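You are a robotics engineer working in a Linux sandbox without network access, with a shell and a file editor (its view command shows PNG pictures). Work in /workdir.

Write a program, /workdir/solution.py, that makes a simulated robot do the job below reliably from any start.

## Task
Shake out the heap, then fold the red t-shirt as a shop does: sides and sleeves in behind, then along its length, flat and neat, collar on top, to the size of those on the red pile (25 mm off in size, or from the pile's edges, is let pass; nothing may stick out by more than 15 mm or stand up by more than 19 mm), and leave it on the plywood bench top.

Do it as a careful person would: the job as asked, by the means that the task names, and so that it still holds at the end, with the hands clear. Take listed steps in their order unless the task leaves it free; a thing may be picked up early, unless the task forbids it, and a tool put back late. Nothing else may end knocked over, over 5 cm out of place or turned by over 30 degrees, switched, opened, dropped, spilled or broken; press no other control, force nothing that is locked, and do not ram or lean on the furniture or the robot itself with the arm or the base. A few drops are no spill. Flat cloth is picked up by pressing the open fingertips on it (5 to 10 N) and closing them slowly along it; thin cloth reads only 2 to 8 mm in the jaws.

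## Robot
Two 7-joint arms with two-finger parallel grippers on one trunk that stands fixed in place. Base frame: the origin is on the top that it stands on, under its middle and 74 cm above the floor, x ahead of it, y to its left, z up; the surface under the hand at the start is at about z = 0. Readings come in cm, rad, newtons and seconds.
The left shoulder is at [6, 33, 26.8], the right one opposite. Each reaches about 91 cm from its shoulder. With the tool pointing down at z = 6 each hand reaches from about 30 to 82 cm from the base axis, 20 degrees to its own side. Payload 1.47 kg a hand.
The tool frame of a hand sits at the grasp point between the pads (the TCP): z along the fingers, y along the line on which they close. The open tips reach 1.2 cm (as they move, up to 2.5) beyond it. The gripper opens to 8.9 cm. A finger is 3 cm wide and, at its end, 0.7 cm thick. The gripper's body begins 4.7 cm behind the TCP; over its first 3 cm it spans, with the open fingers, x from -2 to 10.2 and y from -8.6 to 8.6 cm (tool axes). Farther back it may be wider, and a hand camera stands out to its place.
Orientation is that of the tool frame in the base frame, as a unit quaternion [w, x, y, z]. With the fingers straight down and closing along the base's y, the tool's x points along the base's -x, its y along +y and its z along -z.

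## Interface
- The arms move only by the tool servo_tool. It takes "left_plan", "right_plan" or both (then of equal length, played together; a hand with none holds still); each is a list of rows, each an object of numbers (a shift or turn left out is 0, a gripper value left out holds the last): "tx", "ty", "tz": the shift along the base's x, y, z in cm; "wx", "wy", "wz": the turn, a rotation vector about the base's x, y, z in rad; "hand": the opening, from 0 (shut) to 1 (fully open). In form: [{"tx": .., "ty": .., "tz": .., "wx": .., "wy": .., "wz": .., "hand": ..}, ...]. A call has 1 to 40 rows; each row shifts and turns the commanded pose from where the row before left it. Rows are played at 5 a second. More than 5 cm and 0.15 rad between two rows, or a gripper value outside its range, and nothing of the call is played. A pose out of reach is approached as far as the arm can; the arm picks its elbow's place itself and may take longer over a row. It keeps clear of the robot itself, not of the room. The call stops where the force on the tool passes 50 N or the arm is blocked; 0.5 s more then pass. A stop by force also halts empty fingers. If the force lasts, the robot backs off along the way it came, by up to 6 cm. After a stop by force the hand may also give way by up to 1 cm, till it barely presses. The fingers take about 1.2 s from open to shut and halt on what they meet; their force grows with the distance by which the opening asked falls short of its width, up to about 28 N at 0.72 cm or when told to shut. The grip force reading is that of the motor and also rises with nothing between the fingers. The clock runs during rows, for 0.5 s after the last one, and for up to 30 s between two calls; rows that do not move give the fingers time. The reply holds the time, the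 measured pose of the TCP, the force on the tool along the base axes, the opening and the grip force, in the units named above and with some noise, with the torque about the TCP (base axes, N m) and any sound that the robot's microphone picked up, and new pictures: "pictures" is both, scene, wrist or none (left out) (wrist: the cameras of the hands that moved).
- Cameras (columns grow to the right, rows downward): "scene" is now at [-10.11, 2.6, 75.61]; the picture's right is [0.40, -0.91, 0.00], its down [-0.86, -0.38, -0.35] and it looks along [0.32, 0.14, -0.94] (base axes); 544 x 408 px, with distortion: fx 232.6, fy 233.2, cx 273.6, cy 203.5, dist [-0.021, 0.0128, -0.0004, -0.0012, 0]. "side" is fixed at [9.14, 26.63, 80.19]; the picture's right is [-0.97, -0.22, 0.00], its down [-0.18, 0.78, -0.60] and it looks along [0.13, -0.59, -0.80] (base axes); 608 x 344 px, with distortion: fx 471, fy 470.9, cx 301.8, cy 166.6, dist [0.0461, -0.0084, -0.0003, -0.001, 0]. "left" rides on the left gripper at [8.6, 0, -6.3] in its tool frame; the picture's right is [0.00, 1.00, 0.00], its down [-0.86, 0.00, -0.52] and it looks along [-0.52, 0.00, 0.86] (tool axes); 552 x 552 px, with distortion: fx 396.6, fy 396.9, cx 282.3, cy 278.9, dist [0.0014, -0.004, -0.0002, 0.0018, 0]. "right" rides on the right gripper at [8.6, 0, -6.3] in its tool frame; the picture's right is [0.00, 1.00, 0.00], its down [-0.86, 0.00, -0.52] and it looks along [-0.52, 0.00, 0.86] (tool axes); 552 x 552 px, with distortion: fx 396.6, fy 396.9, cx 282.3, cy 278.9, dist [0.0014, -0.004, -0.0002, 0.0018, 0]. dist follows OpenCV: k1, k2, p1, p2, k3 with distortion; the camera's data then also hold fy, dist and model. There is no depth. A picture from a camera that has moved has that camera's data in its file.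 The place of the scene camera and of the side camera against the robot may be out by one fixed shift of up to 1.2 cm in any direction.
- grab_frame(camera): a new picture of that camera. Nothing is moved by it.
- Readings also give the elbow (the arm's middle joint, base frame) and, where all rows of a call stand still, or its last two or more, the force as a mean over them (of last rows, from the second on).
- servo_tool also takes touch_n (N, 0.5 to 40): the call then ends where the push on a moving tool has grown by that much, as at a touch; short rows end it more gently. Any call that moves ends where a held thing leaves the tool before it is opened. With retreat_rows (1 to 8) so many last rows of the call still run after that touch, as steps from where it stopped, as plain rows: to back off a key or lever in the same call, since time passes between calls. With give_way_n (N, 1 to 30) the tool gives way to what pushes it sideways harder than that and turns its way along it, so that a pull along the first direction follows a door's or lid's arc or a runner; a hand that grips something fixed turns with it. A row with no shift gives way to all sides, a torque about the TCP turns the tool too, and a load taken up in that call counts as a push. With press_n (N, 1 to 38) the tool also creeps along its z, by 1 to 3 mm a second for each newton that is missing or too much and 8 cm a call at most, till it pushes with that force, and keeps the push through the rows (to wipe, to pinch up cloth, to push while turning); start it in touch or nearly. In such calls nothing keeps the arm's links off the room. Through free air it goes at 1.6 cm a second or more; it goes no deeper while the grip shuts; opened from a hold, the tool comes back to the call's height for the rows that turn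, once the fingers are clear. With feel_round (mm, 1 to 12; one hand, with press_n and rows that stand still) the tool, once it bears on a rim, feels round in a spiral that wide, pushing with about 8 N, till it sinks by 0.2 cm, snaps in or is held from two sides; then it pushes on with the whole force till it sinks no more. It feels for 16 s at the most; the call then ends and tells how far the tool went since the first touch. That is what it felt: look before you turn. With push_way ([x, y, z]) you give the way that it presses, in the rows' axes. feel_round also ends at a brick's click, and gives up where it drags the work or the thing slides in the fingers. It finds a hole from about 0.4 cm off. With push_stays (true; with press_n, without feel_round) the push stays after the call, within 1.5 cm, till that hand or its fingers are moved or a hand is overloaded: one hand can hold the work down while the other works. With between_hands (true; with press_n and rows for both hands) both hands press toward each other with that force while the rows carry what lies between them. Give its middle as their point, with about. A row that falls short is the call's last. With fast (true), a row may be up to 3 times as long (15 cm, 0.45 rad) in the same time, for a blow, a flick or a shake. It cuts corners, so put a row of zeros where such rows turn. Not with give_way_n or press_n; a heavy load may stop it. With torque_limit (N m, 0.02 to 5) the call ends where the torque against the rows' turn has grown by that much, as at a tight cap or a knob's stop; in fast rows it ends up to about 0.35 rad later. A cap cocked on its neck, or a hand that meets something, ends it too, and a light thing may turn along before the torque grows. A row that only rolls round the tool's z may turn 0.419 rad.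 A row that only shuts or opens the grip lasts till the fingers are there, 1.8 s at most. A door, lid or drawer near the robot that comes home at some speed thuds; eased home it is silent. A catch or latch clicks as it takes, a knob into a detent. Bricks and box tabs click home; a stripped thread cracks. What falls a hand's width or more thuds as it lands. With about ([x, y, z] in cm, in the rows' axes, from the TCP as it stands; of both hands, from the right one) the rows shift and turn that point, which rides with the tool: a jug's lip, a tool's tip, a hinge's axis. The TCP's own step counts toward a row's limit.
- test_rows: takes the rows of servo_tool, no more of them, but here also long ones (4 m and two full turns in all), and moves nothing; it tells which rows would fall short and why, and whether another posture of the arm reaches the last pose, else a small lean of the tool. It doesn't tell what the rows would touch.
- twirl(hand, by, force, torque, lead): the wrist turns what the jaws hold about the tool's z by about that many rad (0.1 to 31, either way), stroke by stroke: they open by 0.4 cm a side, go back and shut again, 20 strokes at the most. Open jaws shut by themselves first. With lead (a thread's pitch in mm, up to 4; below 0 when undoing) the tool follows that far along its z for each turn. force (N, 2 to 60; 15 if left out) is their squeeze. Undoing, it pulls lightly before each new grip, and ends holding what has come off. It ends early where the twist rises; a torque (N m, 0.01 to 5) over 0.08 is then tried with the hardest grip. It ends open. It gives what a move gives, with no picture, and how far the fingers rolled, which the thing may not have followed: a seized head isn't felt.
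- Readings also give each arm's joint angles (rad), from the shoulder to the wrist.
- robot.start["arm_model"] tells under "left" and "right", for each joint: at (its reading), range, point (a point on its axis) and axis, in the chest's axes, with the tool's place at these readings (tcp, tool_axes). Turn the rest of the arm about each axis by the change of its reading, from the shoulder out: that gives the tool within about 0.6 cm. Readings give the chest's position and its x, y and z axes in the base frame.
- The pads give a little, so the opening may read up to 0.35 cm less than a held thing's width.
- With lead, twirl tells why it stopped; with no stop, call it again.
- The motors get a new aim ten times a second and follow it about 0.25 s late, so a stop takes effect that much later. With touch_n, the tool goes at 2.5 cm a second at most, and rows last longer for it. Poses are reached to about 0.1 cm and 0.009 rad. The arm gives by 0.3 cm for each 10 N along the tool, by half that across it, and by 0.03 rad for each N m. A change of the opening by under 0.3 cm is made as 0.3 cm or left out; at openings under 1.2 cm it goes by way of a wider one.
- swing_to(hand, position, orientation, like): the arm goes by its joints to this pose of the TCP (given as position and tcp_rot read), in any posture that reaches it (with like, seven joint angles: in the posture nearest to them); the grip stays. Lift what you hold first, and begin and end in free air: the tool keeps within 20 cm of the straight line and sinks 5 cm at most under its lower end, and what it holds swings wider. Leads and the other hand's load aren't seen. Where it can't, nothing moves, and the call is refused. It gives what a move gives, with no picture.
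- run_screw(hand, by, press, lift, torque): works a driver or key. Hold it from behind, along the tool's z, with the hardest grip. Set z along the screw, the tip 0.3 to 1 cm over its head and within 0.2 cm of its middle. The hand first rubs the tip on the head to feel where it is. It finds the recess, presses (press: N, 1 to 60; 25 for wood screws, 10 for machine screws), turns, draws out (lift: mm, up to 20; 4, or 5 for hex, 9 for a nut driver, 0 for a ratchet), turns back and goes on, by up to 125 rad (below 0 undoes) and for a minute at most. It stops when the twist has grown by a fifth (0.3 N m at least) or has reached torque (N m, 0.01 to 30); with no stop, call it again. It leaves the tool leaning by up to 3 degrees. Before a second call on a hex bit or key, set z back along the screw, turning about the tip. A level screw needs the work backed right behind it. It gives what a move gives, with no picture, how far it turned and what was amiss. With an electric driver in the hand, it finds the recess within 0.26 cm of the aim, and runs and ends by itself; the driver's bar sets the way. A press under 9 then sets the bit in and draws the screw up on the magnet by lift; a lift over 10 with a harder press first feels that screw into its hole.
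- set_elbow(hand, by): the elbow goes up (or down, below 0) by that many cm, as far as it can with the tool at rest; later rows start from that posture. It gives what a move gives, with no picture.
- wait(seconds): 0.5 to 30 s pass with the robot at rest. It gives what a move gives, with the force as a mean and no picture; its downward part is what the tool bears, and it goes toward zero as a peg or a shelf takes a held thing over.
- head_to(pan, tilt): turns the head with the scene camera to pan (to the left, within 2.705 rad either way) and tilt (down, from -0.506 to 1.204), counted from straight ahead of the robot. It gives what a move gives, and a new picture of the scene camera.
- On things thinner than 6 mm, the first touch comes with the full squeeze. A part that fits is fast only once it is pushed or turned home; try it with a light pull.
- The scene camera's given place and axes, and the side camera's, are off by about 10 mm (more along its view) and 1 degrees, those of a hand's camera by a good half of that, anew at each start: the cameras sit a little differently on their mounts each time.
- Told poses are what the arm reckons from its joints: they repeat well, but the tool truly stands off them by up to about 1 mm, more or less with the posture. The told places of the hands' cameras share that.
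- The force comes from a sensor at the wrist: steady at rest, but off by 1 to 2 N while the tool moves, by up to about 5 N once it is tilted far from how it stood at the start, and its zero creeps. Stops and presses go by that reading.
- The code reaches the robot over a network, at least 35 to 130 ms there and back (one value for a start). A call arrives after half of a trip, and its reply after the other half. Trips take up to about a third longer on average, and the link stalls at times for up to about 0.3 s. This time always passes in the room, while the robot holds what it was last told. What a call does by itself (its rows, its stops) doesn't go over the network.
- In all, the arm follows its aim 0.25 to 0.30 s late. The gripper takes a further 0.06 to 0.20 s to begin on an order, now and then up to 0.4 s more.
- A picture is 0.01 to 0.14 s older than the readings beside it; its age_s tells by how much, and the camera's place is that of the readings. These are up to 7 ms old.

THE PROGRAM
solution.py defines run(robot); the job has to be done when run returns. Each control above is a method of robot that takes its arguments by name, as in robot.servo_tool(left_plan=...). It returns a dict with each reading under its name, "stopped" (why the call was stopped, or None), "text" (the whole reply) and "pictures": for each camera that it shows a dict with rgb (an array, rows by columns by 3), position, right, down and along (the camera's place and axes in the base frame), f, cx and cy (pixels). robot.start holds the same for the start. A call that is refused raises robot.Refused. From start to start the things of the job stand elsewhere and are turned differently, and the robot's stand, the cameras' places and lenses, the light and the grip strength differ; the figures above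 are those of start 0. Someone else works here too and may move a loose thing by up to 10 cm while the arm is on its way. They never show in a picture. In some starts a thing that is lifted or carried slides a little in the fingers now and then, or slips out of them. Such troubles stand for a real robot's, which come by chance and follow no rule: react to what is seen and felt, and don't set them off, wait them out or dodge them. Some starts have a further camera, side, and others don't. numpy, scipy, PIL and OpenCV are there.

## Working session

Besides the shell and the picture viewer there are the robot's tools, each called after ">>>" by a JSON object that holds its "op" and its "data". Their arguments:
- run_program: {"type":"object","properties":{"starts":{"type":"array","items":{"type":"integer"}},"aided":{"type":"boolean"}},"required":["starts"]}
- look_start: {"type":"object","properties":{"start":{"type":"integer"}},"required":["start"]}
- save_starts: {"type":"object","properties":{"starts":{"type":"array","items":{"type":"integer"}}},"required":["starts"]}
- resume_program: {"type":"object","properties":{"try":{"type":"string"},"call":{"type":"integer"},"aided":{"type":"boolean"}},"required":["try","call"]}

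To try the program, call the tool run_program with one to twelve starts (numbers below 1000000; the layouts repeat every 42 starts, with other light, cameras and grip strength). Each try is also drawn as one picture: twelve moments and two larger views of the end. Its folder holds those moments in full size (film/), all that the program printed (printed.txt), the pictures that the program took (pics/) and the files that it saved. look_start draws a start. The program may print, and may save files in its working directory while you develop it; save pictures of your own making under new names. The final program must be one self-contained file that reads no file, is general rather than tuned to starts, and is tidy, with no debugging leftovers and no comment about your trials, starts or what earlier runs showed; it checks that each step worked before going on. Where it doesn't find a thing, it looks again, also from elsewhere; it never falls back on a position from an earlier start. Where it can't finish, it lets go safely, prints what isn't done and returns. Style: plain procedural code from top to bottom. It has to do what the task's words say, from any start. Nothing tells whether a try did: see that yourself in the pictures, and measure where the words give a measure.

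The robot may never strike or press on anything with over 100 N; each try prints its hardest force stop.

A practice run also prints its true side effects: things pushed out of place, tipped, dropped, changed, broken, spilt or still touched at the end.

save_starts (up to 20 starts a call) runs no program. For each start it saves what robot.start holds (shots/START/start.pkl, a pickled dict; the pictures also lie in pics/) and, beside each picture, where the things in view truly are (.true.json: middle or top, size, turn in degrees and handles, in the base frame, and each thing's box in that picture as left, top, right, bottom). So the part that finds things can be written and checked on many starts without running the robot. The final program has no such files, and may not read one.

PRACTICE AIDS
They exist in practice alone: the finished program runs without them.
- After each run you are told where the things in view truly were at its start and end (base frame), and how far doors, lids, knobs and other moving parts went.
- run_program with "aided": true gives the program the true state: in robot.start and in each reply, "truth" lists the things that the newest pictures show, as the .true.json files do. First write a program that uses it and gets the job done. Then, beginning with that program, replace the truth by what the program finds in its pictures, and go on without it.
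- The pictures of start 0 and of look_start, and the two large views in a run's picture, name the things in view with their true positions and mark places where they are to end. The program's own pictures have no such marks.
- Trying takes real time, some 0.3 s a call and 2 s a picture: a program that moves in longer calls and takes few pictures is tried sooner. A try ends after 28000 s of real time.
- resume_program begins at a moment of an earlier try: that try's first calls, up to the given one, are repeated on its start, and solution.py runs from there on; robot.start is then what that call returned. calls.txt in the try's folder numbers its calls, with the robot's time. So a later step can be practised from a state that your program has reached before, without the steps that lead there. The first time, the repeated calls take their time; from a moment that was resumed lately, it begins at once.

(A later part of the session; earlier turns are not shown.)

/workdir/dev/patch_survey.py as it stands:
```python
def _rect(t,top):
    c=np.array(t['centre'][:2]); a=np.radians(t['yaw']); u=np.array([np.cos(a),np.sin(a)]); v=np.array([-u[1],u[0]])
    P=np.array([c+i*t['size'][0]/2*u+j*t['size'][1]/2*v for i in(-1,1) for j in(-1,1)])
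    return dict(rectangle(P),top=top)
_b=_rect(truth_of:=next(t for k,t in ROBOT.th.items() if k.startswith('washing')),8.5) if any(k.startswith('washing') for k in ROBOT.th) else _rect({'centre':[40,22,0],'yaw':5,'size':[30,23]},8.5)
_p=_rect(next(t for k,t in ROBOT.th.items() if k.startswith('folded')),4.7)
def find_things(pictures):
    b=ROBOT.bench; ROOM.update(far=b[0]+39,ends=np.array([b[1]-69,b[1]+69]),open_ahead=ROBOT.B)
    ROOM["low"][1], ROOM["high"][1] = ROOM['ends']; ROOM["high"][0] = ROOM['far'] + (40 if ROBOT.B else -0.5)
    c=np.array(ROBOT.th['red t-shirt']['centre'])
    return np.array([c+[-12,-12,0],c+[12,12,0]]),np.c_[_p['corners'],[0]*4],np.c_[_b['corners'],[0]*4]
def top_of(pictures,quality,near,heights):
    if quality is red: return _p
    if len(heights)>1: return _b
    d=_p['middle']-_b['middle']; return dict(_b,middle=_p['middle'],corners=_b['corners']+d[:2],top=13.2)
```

```bash
cd /workdir; echo 23; grep -v '    T' runs/015_start23/log.txt | sed -n '/work/,$p' | cut -c1-200 | head -44; echo 39;  grep -v '    T' runs/015_start39/log.txt | sed -n '/^#37/,$p' | cut -c1-200 | head -14; echo 11; sed -n '/^#63/,/MISHAP/p' runs/015_start11/log.txt | cut -c1-200 | head -40
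```

```text
23
  work {'free': array([-85. ,  -0.5]), 'way': 1, 'size': (np.float64(37.063170647377966), np.float64(28.404150382226003)), 'middle': np.float64(-34.8315673828125), 'side_fold': np.float64(62.0), 'last
#11 [   55 cpu 1.2] 24.1 3rows look_closely<find_basket<move_basket   
    r [32.76, -59.6, 47.04] F [0.1, 0.0, -0.1] w 0.0/18.0 q [-0.3, -0.5, -0.3, 1.8, -0.2, 1.6, 0.4] el [-2, -32, 55] off 5 tilt 13
#12 [   60 cpu 1.2] 26.3 4rows look_closely<find_basket<move_basket   
    r [23.14, -66.17, 46.86] F [0.0, 0.0, 0.1] w 0.0/17.8 q [-0.3, -0.5, -0.5, 1.8, -0.3, 1.6, 0.2] el [-5, -32, 54] off 10 tilt 13
  basket at 0.95 [ 26.9 -62.6   0. ] -25.0 [27.4, -63.3, 4.3]
  basket choices [53.3, 52.9, 85.7, 85.3, 12.4, 12.1, 7.5, 2.9] heights [ 0.  17.  17.  17.  17.  17.  17.  17.  17.  17.  17.  17.  17.  17.  13.5  9.4  7.6  7.6  6.1]
#13 [   63 cpu 1.4] 28.0 4rows carry_basket<move_basket   
    l [39.99, 38.02, 61.91] F [0.0, 0.3, 0.4] w 0.0/17.4 q [0.0, -0.1, -0.0, 1.0, -0.2, 2.1, 0.1] el [8, 33, 57] off 0 tilt 13
    r [22.21, -72.59, 24.3] F [0.1, 0.0, 0.5] w 4.91/0.0 q [-0.1, -0.3, -1.0, 2.1, -0.2, 1.2, -0.6] el [1, -37, 56] off 6 tilt 1
#14 [   65 cpu 1.5] 29.5 4rows carry_basket<move_basket   
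    r [22.29, -72.44, 12.13] F [0.3, -0.1, 0.6] w 4.91/0.0 q [-0.1, 0.0, -1.1, 2.4, 0.0, 0.8, -0.8] el [9, -38, 56] off 1 tilt 0
#15 [   71 cpu 1.5] 32.5 12rows carry_basket<move_basket   
    r [22.31, -72.55, 6.27] F [-0.1, -0.1, 0.4] w 4.91/0.1 q [-0.2, 0.3, -1.0, 2.4, 0.4, 0.6, -1.0] el [16, -39, 54] off 7 tilt 0
#16 [   75 cpu 1.5] 35.1 1rows carry_basket<move_basket   
    r [22.26, -72.58, 6.26] F [-0.02, -0.2, 0.22] w 0.41/20.3 q [-0.2, 0.3, -1.0, 2.4, 0.4, 0.6, -1.0] el [16, -39, 54] off 7 tilt 0
#17 [   87 cpu 1.6] 39.8 20rows carry_basket<move_basket   
    r [33.11, 11.84, 12.26] F [-0.2, -0.2, -2.6] w 0.41/19.8 q [0.6, 0.3, 0.5, 2.0, -0.2, 0.9, 1.6] el [16, -23, 53] off 4 tilt 1
#18 [   91 cpu 1.6] 41.3 10rows carry_basket<move_basket stopped in row 5 (right hand): the force on the tool changed by as much as was asked; the commanded pose now lies on the row's line, as far alo
    r [33.3, 11.91, 10.97] F [0.0, 0.3, -1.3] w 0.41/20.6 q [0.6, 0.4, 0.5, 2.0, -0.2, 0.8, 1.6] el [17, -23, 53] off 4 tilt 0
  set down at [38.  21.9  4.8]
#19 [   97 cpu 1.6] 43.9 6rows carry_basket<move_basket   
    r [33.27, 11.83, 26.89] F [0.0, 0.1, 0.1] w 5.03/0.1 q [0.6, 0.2, 0.5, 1.7, -0.1, 1.3, 1.5] el [13, -26, 55] off 2 tilt 0
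#20 [  102 cpu 1.7] 46.0 5rows look_closely<find_basket<move_basket   
    l [42.33, 23.19, 47.15] F [-0.1, 0.0, 0.3] w 0.0/17.3 q [0.1, -0.3, 0.2, 1.7, -0.1, 1.7, 0.6] el [1, 33, 56] off 2 tilt 13
    r [42.95, -30.96, 34.07] F [-0.1, 0.0, 0.3] w 5.03/0.3 q [0.2, -0.4, -0.1, 2.1, -0.0, 1.4, 0.1] el [0, -35, 56] off 1 tilt 0
    B [38.7, 21.8, 8.9] -25.0 tilt 0
#21 [  105 cpu 1.7] 47.4 4rows look_closely<find_basket<move_basket   
    l [38.43, 11.74, 47.14] F [-0.2, 0.1, 0.0] w 0.0/17.4 q [0.2, -0.3, 0.4, 1.6, -0.1, 1.7, 0.8] el [3, 32, 56] off 3 tilt 13
  basket at 0.71 [39.3 21.9  4.8] -25.0 [38.7, 21.8, 8.9]
#22 [  108 cpu 1.9] 49.0 head_to    
#23 [  113 cpu 2.0] 52.6 12rows look_down<find_shirt   
    l [27.63, 3.64, 58.58] F [-0.1, -0.1, 0.3] w 3.49/0.0 q [0.3, -0.4, 0.4, 1.4, 0.1, 1.8, 0.8] el [-1, 33, 56] off 6 tilt 20
    r [28.1, -49.32, 58.0] F [-0.6, -0.2, -0.3] w 3.52/0.1 q [0.1, -0.7, -0.4, 1.6, -0.2, 1.9, -0.3] el [-8, -37, 53] off 15 tilt 20
  cuts [(25, 0.0), (23, 0.0)]
#24 [  116 cpu 2.4] 54.3 set_elbow pinch<pick_up<shake_out   
    r [28.15, -49.3, 58.12] F [0.0, 0.2, 0.2] w 3.52/0.0 q [-0.4, -0.6, -0.2, 1.6, 0.1, 1.9, -0.5] el [-6, -30, 54] off 7 tilt 20
#25 [  134 cpu 2.4] 57.1 11rows pinch<pick_up<shake_out   
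    r [28.42, -42.93, 3.44] F [0.0, 0.0, 0.9] w 6.04/0.1 q [-0.2, -0.1, -0.1, 2.8, -0.4, 0.7, -0.5] el [7, -34, 56] off 0 tilt 20
#26 [  247 cpu 2.5] 60.9 4rows pinch<pick_up<shake_out   
    r [28.56, -43.03, 2.99] F [0.04, -0.47, 5.67] w 0.48/21.4 q [-0.2, -0.1, -0.1, 2.8, -0.4, 0.7, -0.5] el [8, -34, 56] off 0 tilt 20
MISHAP the left arm has no room
#27 [  352 cpu 3.3] 67.3 14rows look_down<find_shirt  WARN {'l walls': 3.4} 
    r [27.96, -49.23, 57.69] F [0.0, 0.1, 0.2] w 3.49/0.1 q [-0.3, -0.6, -0.2, 1.6, 0.0, 1.8, -0.5] el [-6, -30, 54] off 8 tilt 20
39
#37 [ 1249 cpu 6.1] 116.4 16rows lay<shake_out   
    l [57.59, 10.91, 3.92] F [0.1, -1.0, 0.0] w 0.32/27.7 q [0.3, 0.5, 0.2, 2.0, -1.0, 0.6, 0.2] el [24, 27, 50] off 3 tilt 26
    r [57.43, -62.29, 4.05] F [-0.8, 1.2, -0.2] w 0.4/27.7 q [-0.5, 0.6, -0.1, 1.9, 0.9, 0.7, -0.2] el [24, -43, 48] off 2 tilt 26
#38 [ 1294 cpu 6.2] 121.1 13rows look_down<find_shirt   
    l [33.59, 4.95, 58.04] F [0.4, 0.2, -0.1] w 3.52/0.0 q [0.2, -0.2, 0.6, 1.3, -0.1, 1.8, 0.7] el [3, 31, 56] off 4 tilt 20
    r [33.79, -42.77, 57.99] F [-0.1, -0.1, -0.3] w 3.48/0.1 q [-0.3, -0.5, -0.1, 1.5, 0.1, 1.8, -0.6] el [-4, -31, 55] off 4 tilt 20
  cuts [(86, 3.3), (58, 0.0), (49, 0.0), (48, 0.0)]
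  cut 1 (79.5-4.5j) -135.8 hem 0.0 (1.4+22.7j) -0.5 neck 0.0 true front True
#39 [ 1301 cpu 6.4] 125.0 14rows pinch<shake_out  WARN {'l short': 43.5} 
    l [45.93, -41.92, 25.92] F [0.3, -0.2, -0.3] w 4.52/0.0 q [1.0, 1.2, 0.3, 0.5, -0.5, 0.9, 0.5] el [20, 8, 34] off 1 tilt 40
MISHAP a hand did not get down to the shirt
#40 [ 1308 cpu 6.5] 129.8 14rows look_down<find_shirt   
    l [33.49, 4.97, 58.09] F [0.4, -0.1, 0.1] w 3.52/0.1 q [0.5, -0.2, 0.3, 1.3, -0.2, 1.8, 0.8] el [4, 32, 57] off 2 tilt 20
  cuts [(83, 2.4), (50, 0.0)]
11
#63 [ 3573 cpu 12.8] 236.4 13rows look_down<find_shirt   
    l [33.57, 16.01, 57.95] F [0.0, 0.1, 0.1] w 3.53/0.1 q [0.1, -0.5, 0.3, 1.5, 0.0, 1.8, 0.4] el [-4, 32, 55] off 7 tilt 20
    r [33.5, -16.09, 58.1] F [0.0, 0.0, 0.0] w 3.46/0.0 q [0.2, -0.5, 0.3, 1.5, -0.0, 1.8, 0.5] el [-3, -34, 55] off 6 tilt 20
    T [[33.6, 8.1, 0.9], [60.3, 41.3, 0.4], [30.7, 15.2, 0.1], [63.1, -37.2, -0.9]] neck [30.8, -19.9, 0.3] open 0.6 top 2.5 
  cuts [(83, 1.0), (49, 0.0), (46, 0.8)]
  cut 1 (81.2+22.3j) -143.7 hem 0.0 (1.8+22.6j) -0.5 neck 0.0 true front False
  far edge 69 -26.6 -20.8 crooked 10.3
#64 [ 3592 cpu 13.0] 240.0 10rows pinch<turn_over   
    l [61.18, 37.56, 3.15] F [-0.2, 0.1, 0.2] w 4.52/0.0 q [-0.2, 0.6, 0.1, 1.9, -0.1, 0.7, 1.0] el [26, 36, 49] off 1 tilt 0
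    r [38.15, -26.61, 3.35] F [0.3, 0.3, 0.1] w 4.56/0.0 q [0.3, 0.1, -0.0, 2.6, -0.1, 0.7, -0.2] el [13, -31, 56] off 0 tilt 13
#65 [ 3656 cpu 13.1] 243.0 4rows pinch<turn_over   
    l [61.51, 37.54, 2.7] F [0.17, -0.14, 5.43] w 0.34/26.3 q [-0.2, 0.6, 0.1, 1.9, -0.1, 0.7, 1.0] el [26, 36, 49] off 1 tilt 1
    r [38.3, -26.45, 2.91] F [-0.24, 1.28, 5.97] w 0.34/26.7 q [0.3, 0.1, -0.0, 2.6, -0.1, 0.7, -0.2] el [14, -31, 55] off 0 tilt 13
    T [[33.6, 7.2, 0.9], [61.9, 40.5, 0.7], [30.8, 14.6, 0.1], [61.8, -37.5, 0.7]] neck [31.8, -21.0, 0.2] open 0.58 top 3.2 
  grip left H1 3.0
#66 [ 3726 cpu 13.4] 246.1 10rows shake<turn_over   
    l [34.68, 41.0, 62.92] F [-0.4, -0.3, -0.3] w 0.3/26.5 q [-0.3, -0.4, -0.5, 1.4, 0.8, 2.0, 0.2] el [0, 34, 56] off 6 tilt 51
    r [34.48, -17.43, 63.15] F [0.0, 1.1, -0.9] w 0.34/27.1 q [0.3, -0.3, 0.6, 1.4, -0.8, 2.0, -0.2] el [0, -32, 56] off 6 tilt 52
#67 [ 3790 cpu 13.5] 250.0 24rows shake<turn_over stopped in row 17 (right hand): the force on the tool changed by as much as was asked; the commanded pose now lies on the row's line, as far along as 
    l [34.72, 48.24, 62.92] F [-0.1, -2.3, -0.8] w 0.3/27.5 q [-0.3, -0.1, -0.8, 1.2, 1.0, 2.3, 0.0] el [6, 37, 56] off 2 tilt 51
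    r [34.46, -24.6, 63.16] F [0.2, 2.8, -0.9] w 0.34/26.6 q [0.4, -0.5, 0.4, 1.6, -0.7, 1.8, -0.4] el [-5, -35, 55] off 9 tilt 52
    T [[30.9, 11.9, 45.1], [37.6, 48.9, 60.6], [35.3, 8.7, 30.1], [41.5, -21.5, 38.5]] neck [35.3, -21.5, 53.7] open 0.18 top 63.2 
  length 72.5
#68 [ 3825 cpu 13.5] 252.1 5rows shake<turn_over   
    l [34.72, 47.2, 62.95] F [-0.2, -1.7, -0.2] w 0.3/27.1 q [-0.2, -0.2, -0.8, 1.2, 0.9, 2.2, 0.1] el [5, 36, 56] off 3 tilt 52
    r [34.46, -23.72, 63.09] F [0.2, 2.1, -0.7] w 0.34/26.5 q [0.3, -0.5, 0.4, 1.6, -0.7, 1.8, -0.4] el [-4, -34, 55] off 9 tilt 52
#69 [ 3908 cpu 14.1] 257.1 19rows lay<turn_over   
    l [59.65, 46.19, 4.02] F [-0.2, -1.8, 0.4] w 0.3/26.7 q [-0.2, 0.5, -0.1, 2.0, 0.5, 0.6, 0.1] el [24, 37, 50] off 1 tilt 13
    r [59.69, -24.73, 4.15] F [-0.3, 2.3, -0.3] w 0.34/27.0 q [-0.1, 0.5, 0.3, 2.0, -0.6, 0.6, 0.9] el [24, -33, 51] off 3 tilt 13
    T [[45.8, 10.5, 1.1], [61.1, 48.7, 1.6], [34.4, 7.5, 0.6], [47.8, -22.0, 0.7]] neck [57.5, -21.9, 1.8] open 0.36 top 5.9 
{'jaws': 'x', 'stretch': 0.5, 'opening': 3.6, 'arc': 0.6, 'inset': 3.5, 'peak': 9.0}
#70 [ 4110 cpu 14.3] 262.2 15rows look_down<find_shirt   
    l [30.88, 23.8, 58.04] F [-0.2, 0.3, 0.3] w 3.53/0.0 q [0.2, -0.6, 0.2, 1.6, -0.1, 1.9, 0.6] el [-6, 34, 54] off 6 tilt 20
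    r [30.52, -6.8, 58.14] F [0.0, 0.4, -0.1] w 3.5/0.1 q [0.0, -0.4, 0.6, 1.4, 0.0, 1.8, 0.7] el [-1, -30, 56] off 8 tilt 20
    T [[64.7, -9.0, -73.8], [58.5, 10.2, -73.7], [85.3, 11.8, -73.9], [93.0, -20.2, -73.2]] neck [85.5, -23.3, -73.8] open 0.37 top -66.9 
#71 [ 4120 cpu 14.4] 263.8 1rows look_down<find_shirt   
    l [27.14, 23.59, 59.01] F [0.0, 0.2, 0.4] w 3.53/0.0 q [0.2, -0.6, 0.2, 1.4, -0.0, 2.1, 0.6] el [-5, 34, 54] off 6 tilt 13
    r [27.06, -6.64, 58.91] F [0.3, 0.5, -0.1] w 3.5/0.0 q [0.0, -0.3, 0.6, 1.2, 0.0, 2.0, 0.7] el [1, -30, 56] off 6 tilt 13
    T [[64.7, -9.0, -73.8], [58.5, 10.2, -73.7], [85.3, 11.8, -73.9], [93.0, -20.2, -73.2]] neck [85.5, -23.3, -73.8] open 0.37 top -66.9 
#72 [ 4124 cpu 14.5] 265.3 4rows look_down<find_shirt   
```

```bash
cd /workdir; ls; ls dev dev/p runs | head -150; wc -l dev/p/*.py dev/x_full.py dev/patch_full.py
```

```text
dev
pics
runs
shots
solution.py
start0
dev:
base.py
col.py
corners.py
devhead.py
e1.py
e2.py
e3.py
f1.py
f2.py
f3.py
f4.py
fit.py
fitnull.py
gaps.py
hang.py
k1.py
kin.py
lg.py
lib0.py
lib1.py
looks.py
mk.sh
mm.sh
mock.py
mock0.py
mont.py
old2_4_cloth.py
old_4_cloth.py
p
patch_full.py
patch_survey.py
replay.py
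scenes0.png
scenes16.png
scenes32.png
sol_012.py
summ.py
t.png
t1.py
t_a.png
tops.py
x_full.py
x_pinch.py
x_survey.py

dev/p:
0_head.py
1_arms.py
2_eyes.py
3_survey.py
4_shirt.py
5_cloth.py

runs:
004_start11
005_start1
006_start1
006_start16
006_start2
006_start3
007_start1
007_start11
007_start13
007_start16
007_start19
007_start2
007_start3
007_start5
008_start0
008_start1
008_start11
008_start15
008_start17
008_start19
008_start21
008_start23
008_start25
008_start28
008_start39
008_start6
009_start0
009_start1
009_start11
009_start15
009_start17
009_start19
009_start2
009_start21
009_start23
009_start39
009_start5
009_start6
010_start0
010_start1
010_start11
010_start15
010_start17
010_start19
010_start2
010_start21
010_start23
010_start39
010_start5
010_start6
011_start15
011_start19
011_start21
011_start23
011_start39
011_start57
011_start61
011_start63
011_start65
011_start81
012_start0
012_start1
012_start11
012_start15
012_start17
012_start19
012_start2
012_start21
012_start23
012_start39
012_start5
012_start6
013_start1
014_start2
015_start0
015_start1
015_start11
015_start15
015_start17
015_start19
015_start2
015_start21
015_start23
015_start39
015_start5
015_start6
   43 dev/p/0_head.py
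  274 dev/p/1_arms.py
  123 dev/p/2_eyes.py
  200 dev/p/3_survey.py
  149 dev/p/4_shirt.py
  279 dev/p/5_cloth.py
   54 dev/x_full.py
   61 dev/patch_full.py
 1183 total
```

```bash
cd /workdir; cat dev/p/0_head.py dev/p/1_arms.py dev/p/2_eyes.py
```

```text
"""Shake out the red t-shirt and fold it to the size of the shirts on the red pile.

Lengths are in cm, places in the base frame.
"""
import cv2
import numpy as np
from scipy.spatial.transform import Rotation

HANDS = ("left", "right")
SIDE = {"left": 1, "right": -1}
OTHER = {"left": "right", "right": "left"}
UP = np.array([0.0, 0.0, 1.0])
FULL_OPENING = 8.88
LENGTH = 68.7    # of the t-shirt
NEAREST = 19.0   # how close to the trunk the hands can hold it up

NOW = {}    # the robot's latest readings
ROOM = {}   # what is known of the bench and the things on it


class Mishap(Exception):
    """A step did not work; the text says how."""


def unit(v):
    return v / (np.linalg.norm(v, axis=-1, keepdims=True) + 1e-9)


def dot(a, b):
    return (a * b).sum(-1)


def over(v):
    return np.maximum(v, 0.0)


def angle(a, b):
    return np.degrees(np.arccos(np.clip(dot(unit(np.asarray(a, float)), unit(np.asarray(b, float))), -1, 1)))


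def at_height(p, z):
    return np.array([p[0], p[1], z], float)


# ---------------------------------------------------------------- choosing poses

def tool_axes(yaw, tilt, roll):
    """The fingers lean by tilt toward the heading yaw; at roll 0 the camera is on that side."""
    angles = np.stack(np.broadcast_arrays(yaw, 180.0 - tilt, roll + 180.0), -1).reshape(-1, 3)
    return Rotation.from_euler("ZYZ", angles, degrees=True).as_matrix()


AXES = np.concatenate([tool_axes(np.arange(0, 360, 10), 0, 0),
                       tool_axes(*np.meshgrid(np.arange(0, 360, 15), np.r_[20, 13:105:13], np.arange(0, 360, 30)))])
CAMERA_SIDE, JAW_LINE, FINGERS = AXES[:, :, 0], AXES[:, :, 1], AXES[:, :, 2]
HAND_BALLS = np.array([[0, 0, -24.6], [0, 0, -18], [0, 0, -12], [-6, 0, -11], [10, 0, -8], [0, 4, -6], [0, -4, -6], [0, 0, -0.5]])
BALL_RADII = np.array([7.0, 7.5, 9.5, 7.5, 6.5, 6.0, 5.5, 5.0, 5.0, 3.0, 3.5, 3.0, 3.0, 1.5])


def shoulder_of(hand):
    return np.array([6.0, 33.0 * SIDE[hand], 26.8])


def arm_balls(hand, elbow, wrist, p, R):
    """The middles of balls that cover an arm, from the shoulder to the fingers."""
    upper = [shoulder_of(hand) + t * (elbow - shoulder_of(hand)) for t in (0.3, 0.65, 1)]
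    lower = [elbow + t * (wrist - elbow) for t in (0.35, 0.7, 1)]
    return np.concatenate([np.stack(upper + lower, -2), p[..., None, :] + HAND_BALLS @ np.swapaxes(R, -1, -2)], -2)


def into_walls(balls):
    radii = BALL_RADII[:, None]
    return (over(ROOM["low"] + radii - balls) + over(balls + radii - ROOM["high"])).max((-1, -2))


def into_things(balls):
    return sum(over(BALL_RADII - np.linalg.norm(over(low - balls) + over(balls - high), axis=-1))[..., 3:].max(-1)
               for low, high in ROOM["boxes"].values())


def into_each_other(balls, others):
    squares = dot(balls, balls)[..., None] - 2 * balls @ np.swapaxes(others, -1, -2) + dot(others, others)[..., None, :]
    gaps = np.sqrt(over(squares)) - BALL_RADII[:, None] - BALL_RADII
    return over(2.0 - gaps.min((-1, -2)))


def posture(hand, p, R):
    """For tool poses, with the elbow up: the arm's balls, the span from shoulder to wrist and the joint angles."""
    upper_arm, forearm = 29.77, 35.12
    along = R[..., 2]
    reach = p - 24.65 * along - shoulder_of(hand)
    fore, offset = unit(p - shoulder_of(hand)) - 0.5 * UP, 0.0
    for _ in range(8):
        offset = unit(offset + 2.0 * unit(fore - dot(fore, along)[..., None] * along))
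        wrist = reach - 7.6 * offset
        span = np.linalg.norm(wrist, axis=-1)
        out = unit(wrist * [1, 1, 0])
        s = np.clip(span, 8.0, upper_arm + forearm - 0.04)
        rise = np.arcsin(wrist[..., 2] / span) + np.arccos((upper_arm ** 2 + s * s - forearm ** 2) / (2 * upper_arm * s))
        pitch = rise - np.arccos((s * s - upper_arm ** 2 - forearm ** 2) / (2 * upper_arm * forearm)) - 0.2225
        fore = np.cos(pitch)[..., None] * out + np.sin(pitch)[..., None] * UP
    elbow = upper_arm * (np.cos(rise)[..., None] * out + np.sin(rise)[..., None] * UP)
    hinge, across = np.cross(along, offset), np.cross(out, UP)
    sense = -SIDE[hand]
    joints = np.stack([sense * np.arctan2(out[..., 1], out[..., 0]), 1.3935 - rise, 0 * rise, rise - pitch + 0.1775,
                       sense * np.arctan2(dot(np.cross(across, hinge), fore), dot(across, hinge)),
                       np.arccos(np.clip(dot(fore, along), -1, 1)),
                       sense * np.arctan2(dot(np.cross(offset, R[..., 0]), along), dot(offset, R[..., 0]))], -1)
    return arm_balls(hand, shoulder_of(hand) + elbow, shoulder_of(hand) + wrist, p, R), span, joints


def strain(hand, p, R):
    """How far tool poses go beyond the arm's easy range or into the room and its things; with their balls and joint angles."""
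    balls, span, joints = posture(hand, p, R)
    cost = into_walls(balls) + into_things(balls) + 0.1 * over(span - 57.0) + 2 * over(span - 62.5) + over(21.0 - span)
    cost += 0.3 * over(-3.0 - balls[..., 2, 0]) + 0.2 * over(24.0 - np.linalg.norm((balls[..., 5, :] - shoulder_of(hand))[..., :2], axis=-1))
    cost += 10 * (over(abs(joints[..., [0, 4, 6]]) - [2.2, 2.0, 2.5]).sum(-1) + over(abs(joints[..., 5] - 1.45) - 0.9))
    return cost, balls, joints


def options_at(hand, point, dislike, offset, count):
    """The best poses that bring the tool's point offset to point. dislike rates each of AXES, in degrees."""
    allowed = dislike < dislike.min() + 90
    R = AXES[allowed]
    p = np.asarray(point, float) - R @ np.asarray(offset, float)
    cost, balls, joints = strain(hand, p, R)
    cost = dislike[allowed] + 25 * cost + 3 * abs(joints[:, 6])
    best = np.argsort(cost)[:count]
    return {"p": p[best], "R": R[best], "cost": cost[best], "balls": balls[best], "joints": joints[best]}


def easiest_way(hand, stations, others, effort):
    """Which of the options to take at each station, for little strain and little joint travel, clear of the other arm."""
    before, total, links = posture(hand, *pose(hand))[2][None], np.zeros(1), []
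    before[0, 6] = NOW[hand + "_joint angles"][6]
    for station, other in zip(stations, others):
        joints = station["joints"]
        costs = total + effort * (dot(joints, joints)[:, None] - 2 * joints @ before.T + dot(before, before))
        links.append(costs.argmin(1))
        before, total = joints, costs.min(1) + station["cost"] + (0 if other is None else 25 * into_each_other(station["balls"], other))
    picks = [total.argmin()]
    for link in links[:0:-1]:
        picks.insert(0, link[picks[0]])
    return picks


def choose_poses(ways, dislikes, offset=(0, 0, 0), effort=3.0):
    """Legs that lead a point of each tool through the points of its way. dislikes holds, by hand, a rating for each point."""
    stations = {hand: [options_at(hand, *at, offset, 300) for at in zip(ways[hand], dislikes[hand])] for hand in ways}
    count = len(next(iter(ways.values())))
    balls = {hand: [None if hand in ways else posture(hand, *pose(hand))[0]] * count for hand in HANDS}
    legs = [{} for _ in range(count)]
    for hand in (list(ways) * 2)[:2 * len(ways) - 1]:
        for k, pick in enumerate(easiest_way(hand, stations[hand], balls[OTHER[hand]], effort)):
            legs[k][hand], balls[hand][k] = (stations[hand][k]["p"][pick], stations[hand][k]["R"][pick]), stations[hand][k]["balls"][pick]
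    return legs


def choose_pose(hand, point, dislike, offset=(0, 0, 0)):
    station = options_at(hand, point, dislike, offset, 100)
    pick = easiest_way(hand, [station], [None], 3.0)[0]
    return station["p"][pick], station["R"][pick]


def off_line(directions, line):
    return 90 - abs(90 - angle(directions, line))


def easy_pose(hand, point):
    """A pose with the fingers as far down as is easy and the camera on the side away from the shoulder."""
    out = unit((np.asarray(point) - shoulder_of(hand)) * [1, 1, 0])
    return choose_pose(hand, point, 0.5 * angle(FINGERS, -UP) + off_line(JAW_LINE, np.cross(out, UP)))


def rest_pose(hand):
    return easy_pose(hand, (43.0, 31.0 * SIDE[hand], 34.0))


# ---------------------------------------------------------------- moving

DETOURS = np.array([[0, 0, 0], [6, 0, 0], [13, 0, 0], [-7, 0, 0], [0, 0, 10], [4, 10, 0], [4, -10, 0]], float)


def pose(hand):
    w, x, y, z = NOW[hand + "_tcp_rot"]
    return np.array(NOW[hand + "_position"], float), Rotation.from_quat([x, y, z, w]).as_matrix()


def shifted(hand, by):
    p, R = pose(hand)
    return p + by, R


def holds(hand):
    return 0.1 < NOW[hand + "_grip_width"] < 2.5 and NOW[hand + "_grasp_force"] > 2


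def turn_about(axis, angles):
    K = np.cross(np.eye(3), axis)
    return np.eye(3) + np.sin(angles)[..., None, None] * K + (1 - np.cos(angles))[..., None, None] * (K @ K)


def chain(hand, joints):
    """For rows of joint angles: the tool's pose, and a point on each joint's axis and that axis."""
    model = ROOM["arms"][hand]
    R, t = np.eye(3), np.zeros((len(joints), 3)) + NOW["chest position"]
    points, axes = [], []
    for point, axis, change in zip(np.array(model["point"]), unit(np.array(model["axis"])), (joints - model["at"]).T):
        points.append(t + R @ point)
        R = R @ turn_about(axis, change)
        axes.append(R @ axis)
        t = points[-1] - R @ point
    return t + R @ np.array(model["tcp"]), R @ np.transpose(model["tool_axes"]), np.stack(points, 1), np.stack(axes, 1)


def rehearse(hand, joints, p, R):
    """Follow paths as the arm's servo does. Gives, along each, the joint angles, the balls and the shortfall."""
    joints = np.tile(joints, (len(p), 1))
    low, high = np.transpose(ROOM["arms"][hand]["range"])
    trace = []
    for k in range(p.shape[1]):
        for _ in range(2):
            tcp, axes_now, points, axes = chain(hand, joints)
            error = np.c_[p[:, k] - tcp, 15 * np.cross(axes_now, R[:, k], axis=1).sum(-1)]
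            J = np.concatenate([np.cross(axes, tcp[:, None] - points), 30 * axes], -1)
            step = J @ np.linalg.solve(J.swapaxes(1, 2) @ J + np.eye(6), error[..., None])
            joints = np.clip(joints + np.clip(step[..., 0], -0.4, 0.4), low + 0.1, high - 0.03)
        trace.append((joints, arm_balls(hand, points[:, 3], points[:, 5], p[:, k], R[:, k]), np.linalg.norm(error, axis=1)))
    return [np.stack(item, 1) for item in zip(*trace)]


def route(start, goal, detour, long_way, n):
    """n + 1 poses from start to goal, bent aside by detour, the tool rolling the short or the long way round."""
    t = np.linspace(0, 1, n + 1)
    p = start[0] + np.outer(t, goal[0] - start[0]) + np.outer(4 * t * (1 - t), detour)
    fingers = start[1][:, 2], goal[1][:, 2]
    leaning = turn_about(unit(np.cross(*fingers)), t * np.radians(angle(*fingers))) @ start[1]
    rest = leaning[-1].T @ goal[1]
    roll = np.arctan2(rest[1, 0], rest[0, 0])
    return p, leaning @ turn_about(UP, t * (roll - long_way * np.copysign(2 * np.pi, roll)))


def row_count(way, step):
    p, R = way
    turn = np.sqrt(((R[1:] - R[:-1]) ** 2).sum((1, 2)) / 2).max() * (len(p) - 1)
    return int(np.ceil(max(np.linalg.norm(np.diff(p, axis=0), axis=1).max() * (len(p) - 1) / step, turn / 0.33, 0.01) - 1e-6))


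def plan_leg(at, joints, leg):
    """The rows of one leg for both hands. at and joints, the state before it, are brought up to date."""
    goal = {hand: leg.get(hand, at[hand]) for hand in HANDS}
    ways, traces, costs = {}, {}, {}
    for hand in HANDS:
        free = hand in leg and "step" not in leg
        rolls = (0, 1) if dot(at[hand][1][:, 0], goal[hand][1][:, 0]) < 0.5 else (0,)
        ways[hand] = [(detour, long_way) for detour in DETOURS[:None if free else 1] for long_way in rolls]
    n = 1 + max(row_count(route(at[hand], goal[hand], *ways[hand][-1], 12), 7.0) for hand in HANDS)
    for hand in HANDS:
        p, R = map(np.array, zip(*[route(at[hand], goal[hand], *way, n) for way in ways[hand]]))
        traces[hand] = _, balls, short = rehearse(hand, joints[hand], p[:, 1:], R[:, 1:])
        trouble = 3 * into_walls(balls) + into_things(balls) + over(short - 1.0) + 0.3 * over(-6.0 - balls[..., 2, 0])
        costs[hand] = trouble.sum(1) + [0.06 * np.linalg.norm(detour) + long_way for detour, long_way in ways[hand]]
    clash = into_each_other(traces["left"][1][:, None], traces["right"][1][None]).sum(-1)
    total = costs["left"][:, None] + costs["right"] + clash
    best = dict(zip(HANDS, np.unravel_index(total.argmin(), total.shape)))
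    n = max([leg.get("rows", 1)] + [row_count(route(at[hand], goal[hand], *ways[hand][best[hand]], 12), leg.get("step", 9.0)) for hand in HANDS])
    rows = {}
    for hand in HANDS:
        depth = into_walls(traces[hand][1][best[hand]])
        log_plan(hand, depth, traces[hand][2][best[hand]], traces[hand][1][best[hand]], clash[best['left'], best['right']], ways[hand][best[hand]])  # DEV
        if depth.max() > max(3.0, depth[0] + 0.5):
            raise Mishap(f"the {hand} arm has no room")
        p, R = route(at[hand], goal[hand], *ways[hand][best[hand]], n)
        steps = np.c_[np.diff(p, axis=0), Rotation.from_matrix(R[1:] @ R[:-1].swapaxes(1, 2)).as_rotvec()]
        rows[hand] = [dict(zip(("tx", "ty", "tz", "wx", "wy", "wz"), step)) for step in steps.tolist()]
        if hand in leg.get("open", {}):
            rows[hand][0]["hand"] = float(leg["open"][hand] / FULL_OPENING)
        at[hand], joints[hand] = goal[hand], traces[hand][0][best[hand], -1]
    return rows


def swing(robot, hand, p, R):
    """Swing an arm to a pose, into the posture with the elbow up and the wrist unwound."""
    x, y, z, w = Rotation.from_matrix(R).as_quat().tolist()
    NOW.update(robot.swing_to(hand=hand, position=p.tolist(), orientation=[w, x, y, z], like=posture(hand, p, R)[2].tolist()))


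def move(robot, *legs, pictures="none", **options):
    """Play legs one after the other and return the new pictures.

    A leg holds a pose under each moving hand's name. It may hold "open" (the opening, by hand), "rows" (their least
    number) and "step" (cm a row; such a leg is kept straight).
    """
    for hand in HANDS:
        if abs(NOW[hand + "_joint angles"][2]) > 1.5 and pose(hand)[0][2] > 20 and not holds(hand):
            swing(robot, hand, *pose(hand))
        sag = posture(hand, *pose(hand))[0][2] - NOW[hand + "_elbow"]
        if np.linalg.norm(sag) > 11.0 and sag[2] > 1.5:
            NOW.update(robot.set_elbow(hand=hand, by=float(sag[2])))
    at = {hand: pose(hand) for hand in HANDS}
    joints = {hand: np.array(NOW[hand + "_joint angles"]) for hand in HANDS}
    plans = {hand: [] for hand in HANDS if any(hand in leg or hand in leg.get("open", {}) for leg in legs)}
    for leg in legs:
        rows = plan_leg(at, joints, leg)
        for hand in plans:
            plans[hand] += rows[hand]
    count = max(map(len, plans.values()))
    most = 40
    if _sys._getframe(1).f_code.co_name in DEV.get('split', ()): most = -(-count // DEV['split'][_sys._getframe(1).f_code.co_name])  # DEV
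    for first in range(0, count, most):
        part = {hand + "_plan": rows[first:first + most] for hand, rows in plans.items()}
        fast = any(np.linalg.norm([row["tx"], row["ty"], row["tz"]]) > 4.99
                   or np.linalg.norm([row["wx"], row["wy"], row["wz"]]) > 0.149 for rows in part.values() for row in rows)
        NOW.update(robot.servo_tool(**part, **options, fast=fast, pictures=pictures if first + most >= count or most < 40 else "none"))
        if NOW["stopped"] and not ("touch_n" in options and "as much as was asked" in NOW["stopped"]):
            raise Mishap("a move " + NOW["stopped"].split(";")[0])
    return {name: dict(picture, name=name, readings=dict(NOW, pictures=None)) for name, picture in NOW["pictures"].items()}

# ---------------------------------------------------------------- seeing

LENS = np.array([8.6, 0.0, -6.3])             # a hand camera's place in its tool frame
GAZE = AXES @ np.array([-0.33, 0.0, 0.94])    # the middle of what it sees ahead of the fingers


def view_pose(hand, eye, target):
    return choose_pose(hand, eye, 2 * angle(GAZE, np.subtract(target, eye)), LENS)


def camera_axes(picture):
    return np.array([picture["right"], picture["down"], picture["along"]], float)


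def camera_matrix(picture):
    return np.array([[picture["f"], 0, picture["cx"]], [0, picture.get("fy", picture["f"]), picture["cy"]], [0, 0, 1.0]])


def project(picture, points):
    seen = (np.asarray(points, float) - picture["position"]) @ camera_axes(picture).T
    x, y = (np.clip(seen[..., k] / np.maximum(seen[..., 2], 1e-3), -2, 2) for k in (0, 1))
    k1, k2, p1, p2, k3 = picture.get("dist", np.zeros(5))
    r2 = x * x + y * y
    gain = 1 + r2 * (k1 + r2 * (k2 + r2 * k3))
    bent = np.stack([x * gain + 2 * p1 * x * y + p2 * (r2 + 2 * x * x), y * gain + p1 * (r2 + 2 * y * y) + 2 * p2 * x * y], -1)
    K = camera_matrix(picture)
    return bent * [K[0, 0], K[1, 1]] + K[:2, 2]


def rays(picture, pixels):
    flat = cv2.undistortPoints(np.asarray(pixels, float).reshape(-1, 1, 2), camera_matrix(picture),
                               np.asarray(picture.get("dist", np.zeros(5)), float)).reshape(-1, 2)
    return unit(np.c_[flat, np.ones(len(flat))] @ camera_axes(picture))


def behind_robot(picture):
    """The pixels of a picture that the robot covers."""
    if "covered" in picture:
        return picture["covered"]
    covered = np.zeros(picture["rgb"].shape[:2], np.uint8)
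    readings = picture["readings"]
    balls = [((4.0 - 0.15 * z, 0.0, z), 4.5) for z in range(0, 60, 4)]
    for hand in HANDS:
        p, R, points, _ = chain(hand, np.array([readings[hand + "_joint angles"]]))
        arm = list(zip(arm_balls(hand, points[:, 3], points[:, 5], p, R)[0], np.minimum(BALL_RADII, 7.0) + 0.5))
        balls += [(at_height(shoulder_of(hand), z), 7.0) for z in range(2, 28, 5)] + (arm[:5] if hand == picture["name"] else arm)
    for middle, radius in balls:
        seen = camera_axes(picture) @ (np.asarray(middle) - picture["position"])
        if seen[2] > max(radius, 0.55 * np.linalg.norm(seen)):
            size = picture["f"] * radius / seen[2] * np.sqrt(np.linalg.norm(seen) / seen[2])
            cv2.circle(covered, project(picture, middle).astype(int).tolist(), int(size), 1, -1)
    if picture["name"] in HANDS:
        half = readings[picture["name"] + "_grip_width"] / 22
        side = np.array([[half + 0.10, 0.10], [half + 0.20, 0.45], [half + 0.38, 0.75]])
        outline = np.r_[side, side[::-1] * [-1, 1]] * picture["f"] + [picture["cx"], picture["cy"]]
        cv2.fillPoly(covered, [outline.astype(np.int32)], 1)
    picture["covered"] = covered > 0
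    return picture["covered"]


def log_colours(picture):
    if "colours" not in picture:
        picture["colours"] = np.log(cv2.GaussianBlur(picture["rgb"].astype(np.float32), (0, 0), 0.8) + 4)
    return picture["colours"]


def cleaned(mask, size=3):
    return cv2.morphologyEx(mask.astype(np.uint8), cv2.MORPH_OPEN, cv2.getStructuringElement(cv2.MORPH_ELLIPSE, (size, size)))


def red(picture):
    return cv2.morphologyEx(cleaned(log_colours(picture) @ [1, -1.55, 0.55] > 0.4), cv2.MORPH_CLOSE, np.ones((3, 3), np.uint8))


def warmth(picture):
    return cv2.blur(log_colours(picture) @ [1, -1.25, 0.25], (3, 3))


def grey(picture):
    return cleaned(warmth(picture) < ROOM["wood"][picture["name"]] - 0.075, 5)


def brightness(picture):
    return log_colours(picture) @ [0.6, 0.3, 0.1]


def grid(xs, ys, z):
    return np.stack(np.broadcast_arrays(np.asarray(xs, float)[:, None], np.asarray(ys, float), z), -1)


def sample(picture, values, points):
    """A picture's values at a grid of points in the room; NaN where a point is not in view."""
    uv = project(picture, points).astype(np.float32)
    values = np.where(behind_robot(picture), np.nan, values).astype(np.float32)
    return cv2.remap(values, uv[..., 0], uv[..., 1], cv2.INTER_LINEAR, borderValue=np.nan)


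def merged(pictures, quality, points):
    """The mean of a quality, such as red, over the pictures that show each point."""
    layers = np.array([sample(picture, quality(picture), points) for picture in pictures])
    count = np.isfinite(layers).sum(0)
    return np.where(count > 0, np.nansum(layers, 0) / np.maximum(count, 1), np.nan)


def blobs(mask, least):
    """The connected parts of a mask that have at least so many cells, the largest first."""
    count, labels, stats, _ = cv2.connectedComponentsWithStats(mask.astype(np.uint8), connectivity=4)
    return [labels == k for k in 1 + np.argsort(-stats[1:, 4]) if stats[k, 4] >= least]


def rectangle(points):
    """The smallest rectangle round level points: its middle, long axis, length, width and corners."""
    box = cv2.boxPoints(cv2.minAreaRect(np.asarray(points)[:, :2].astype(np.float32))).astype(float)
    long, short = sorted((box[1] - box[0], box[2] - box[1]), key=np.linalg.norm, reverse=True)
    return {"middle": at_height(box.mean(0), 0), "axis": at_height(unit(long), 0), "length": np.linalg.norm(long),
            "width": np.linalg.norm(short), "corners": box}


def set_box(name, points, top, margin=0.0):
    """Note something that the arms have to keep clear of."""
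    ROOM["boxes"][name] = at_height(points.min(0) - margin, -10.0), at_height(points.max(0) + margin, top)
```

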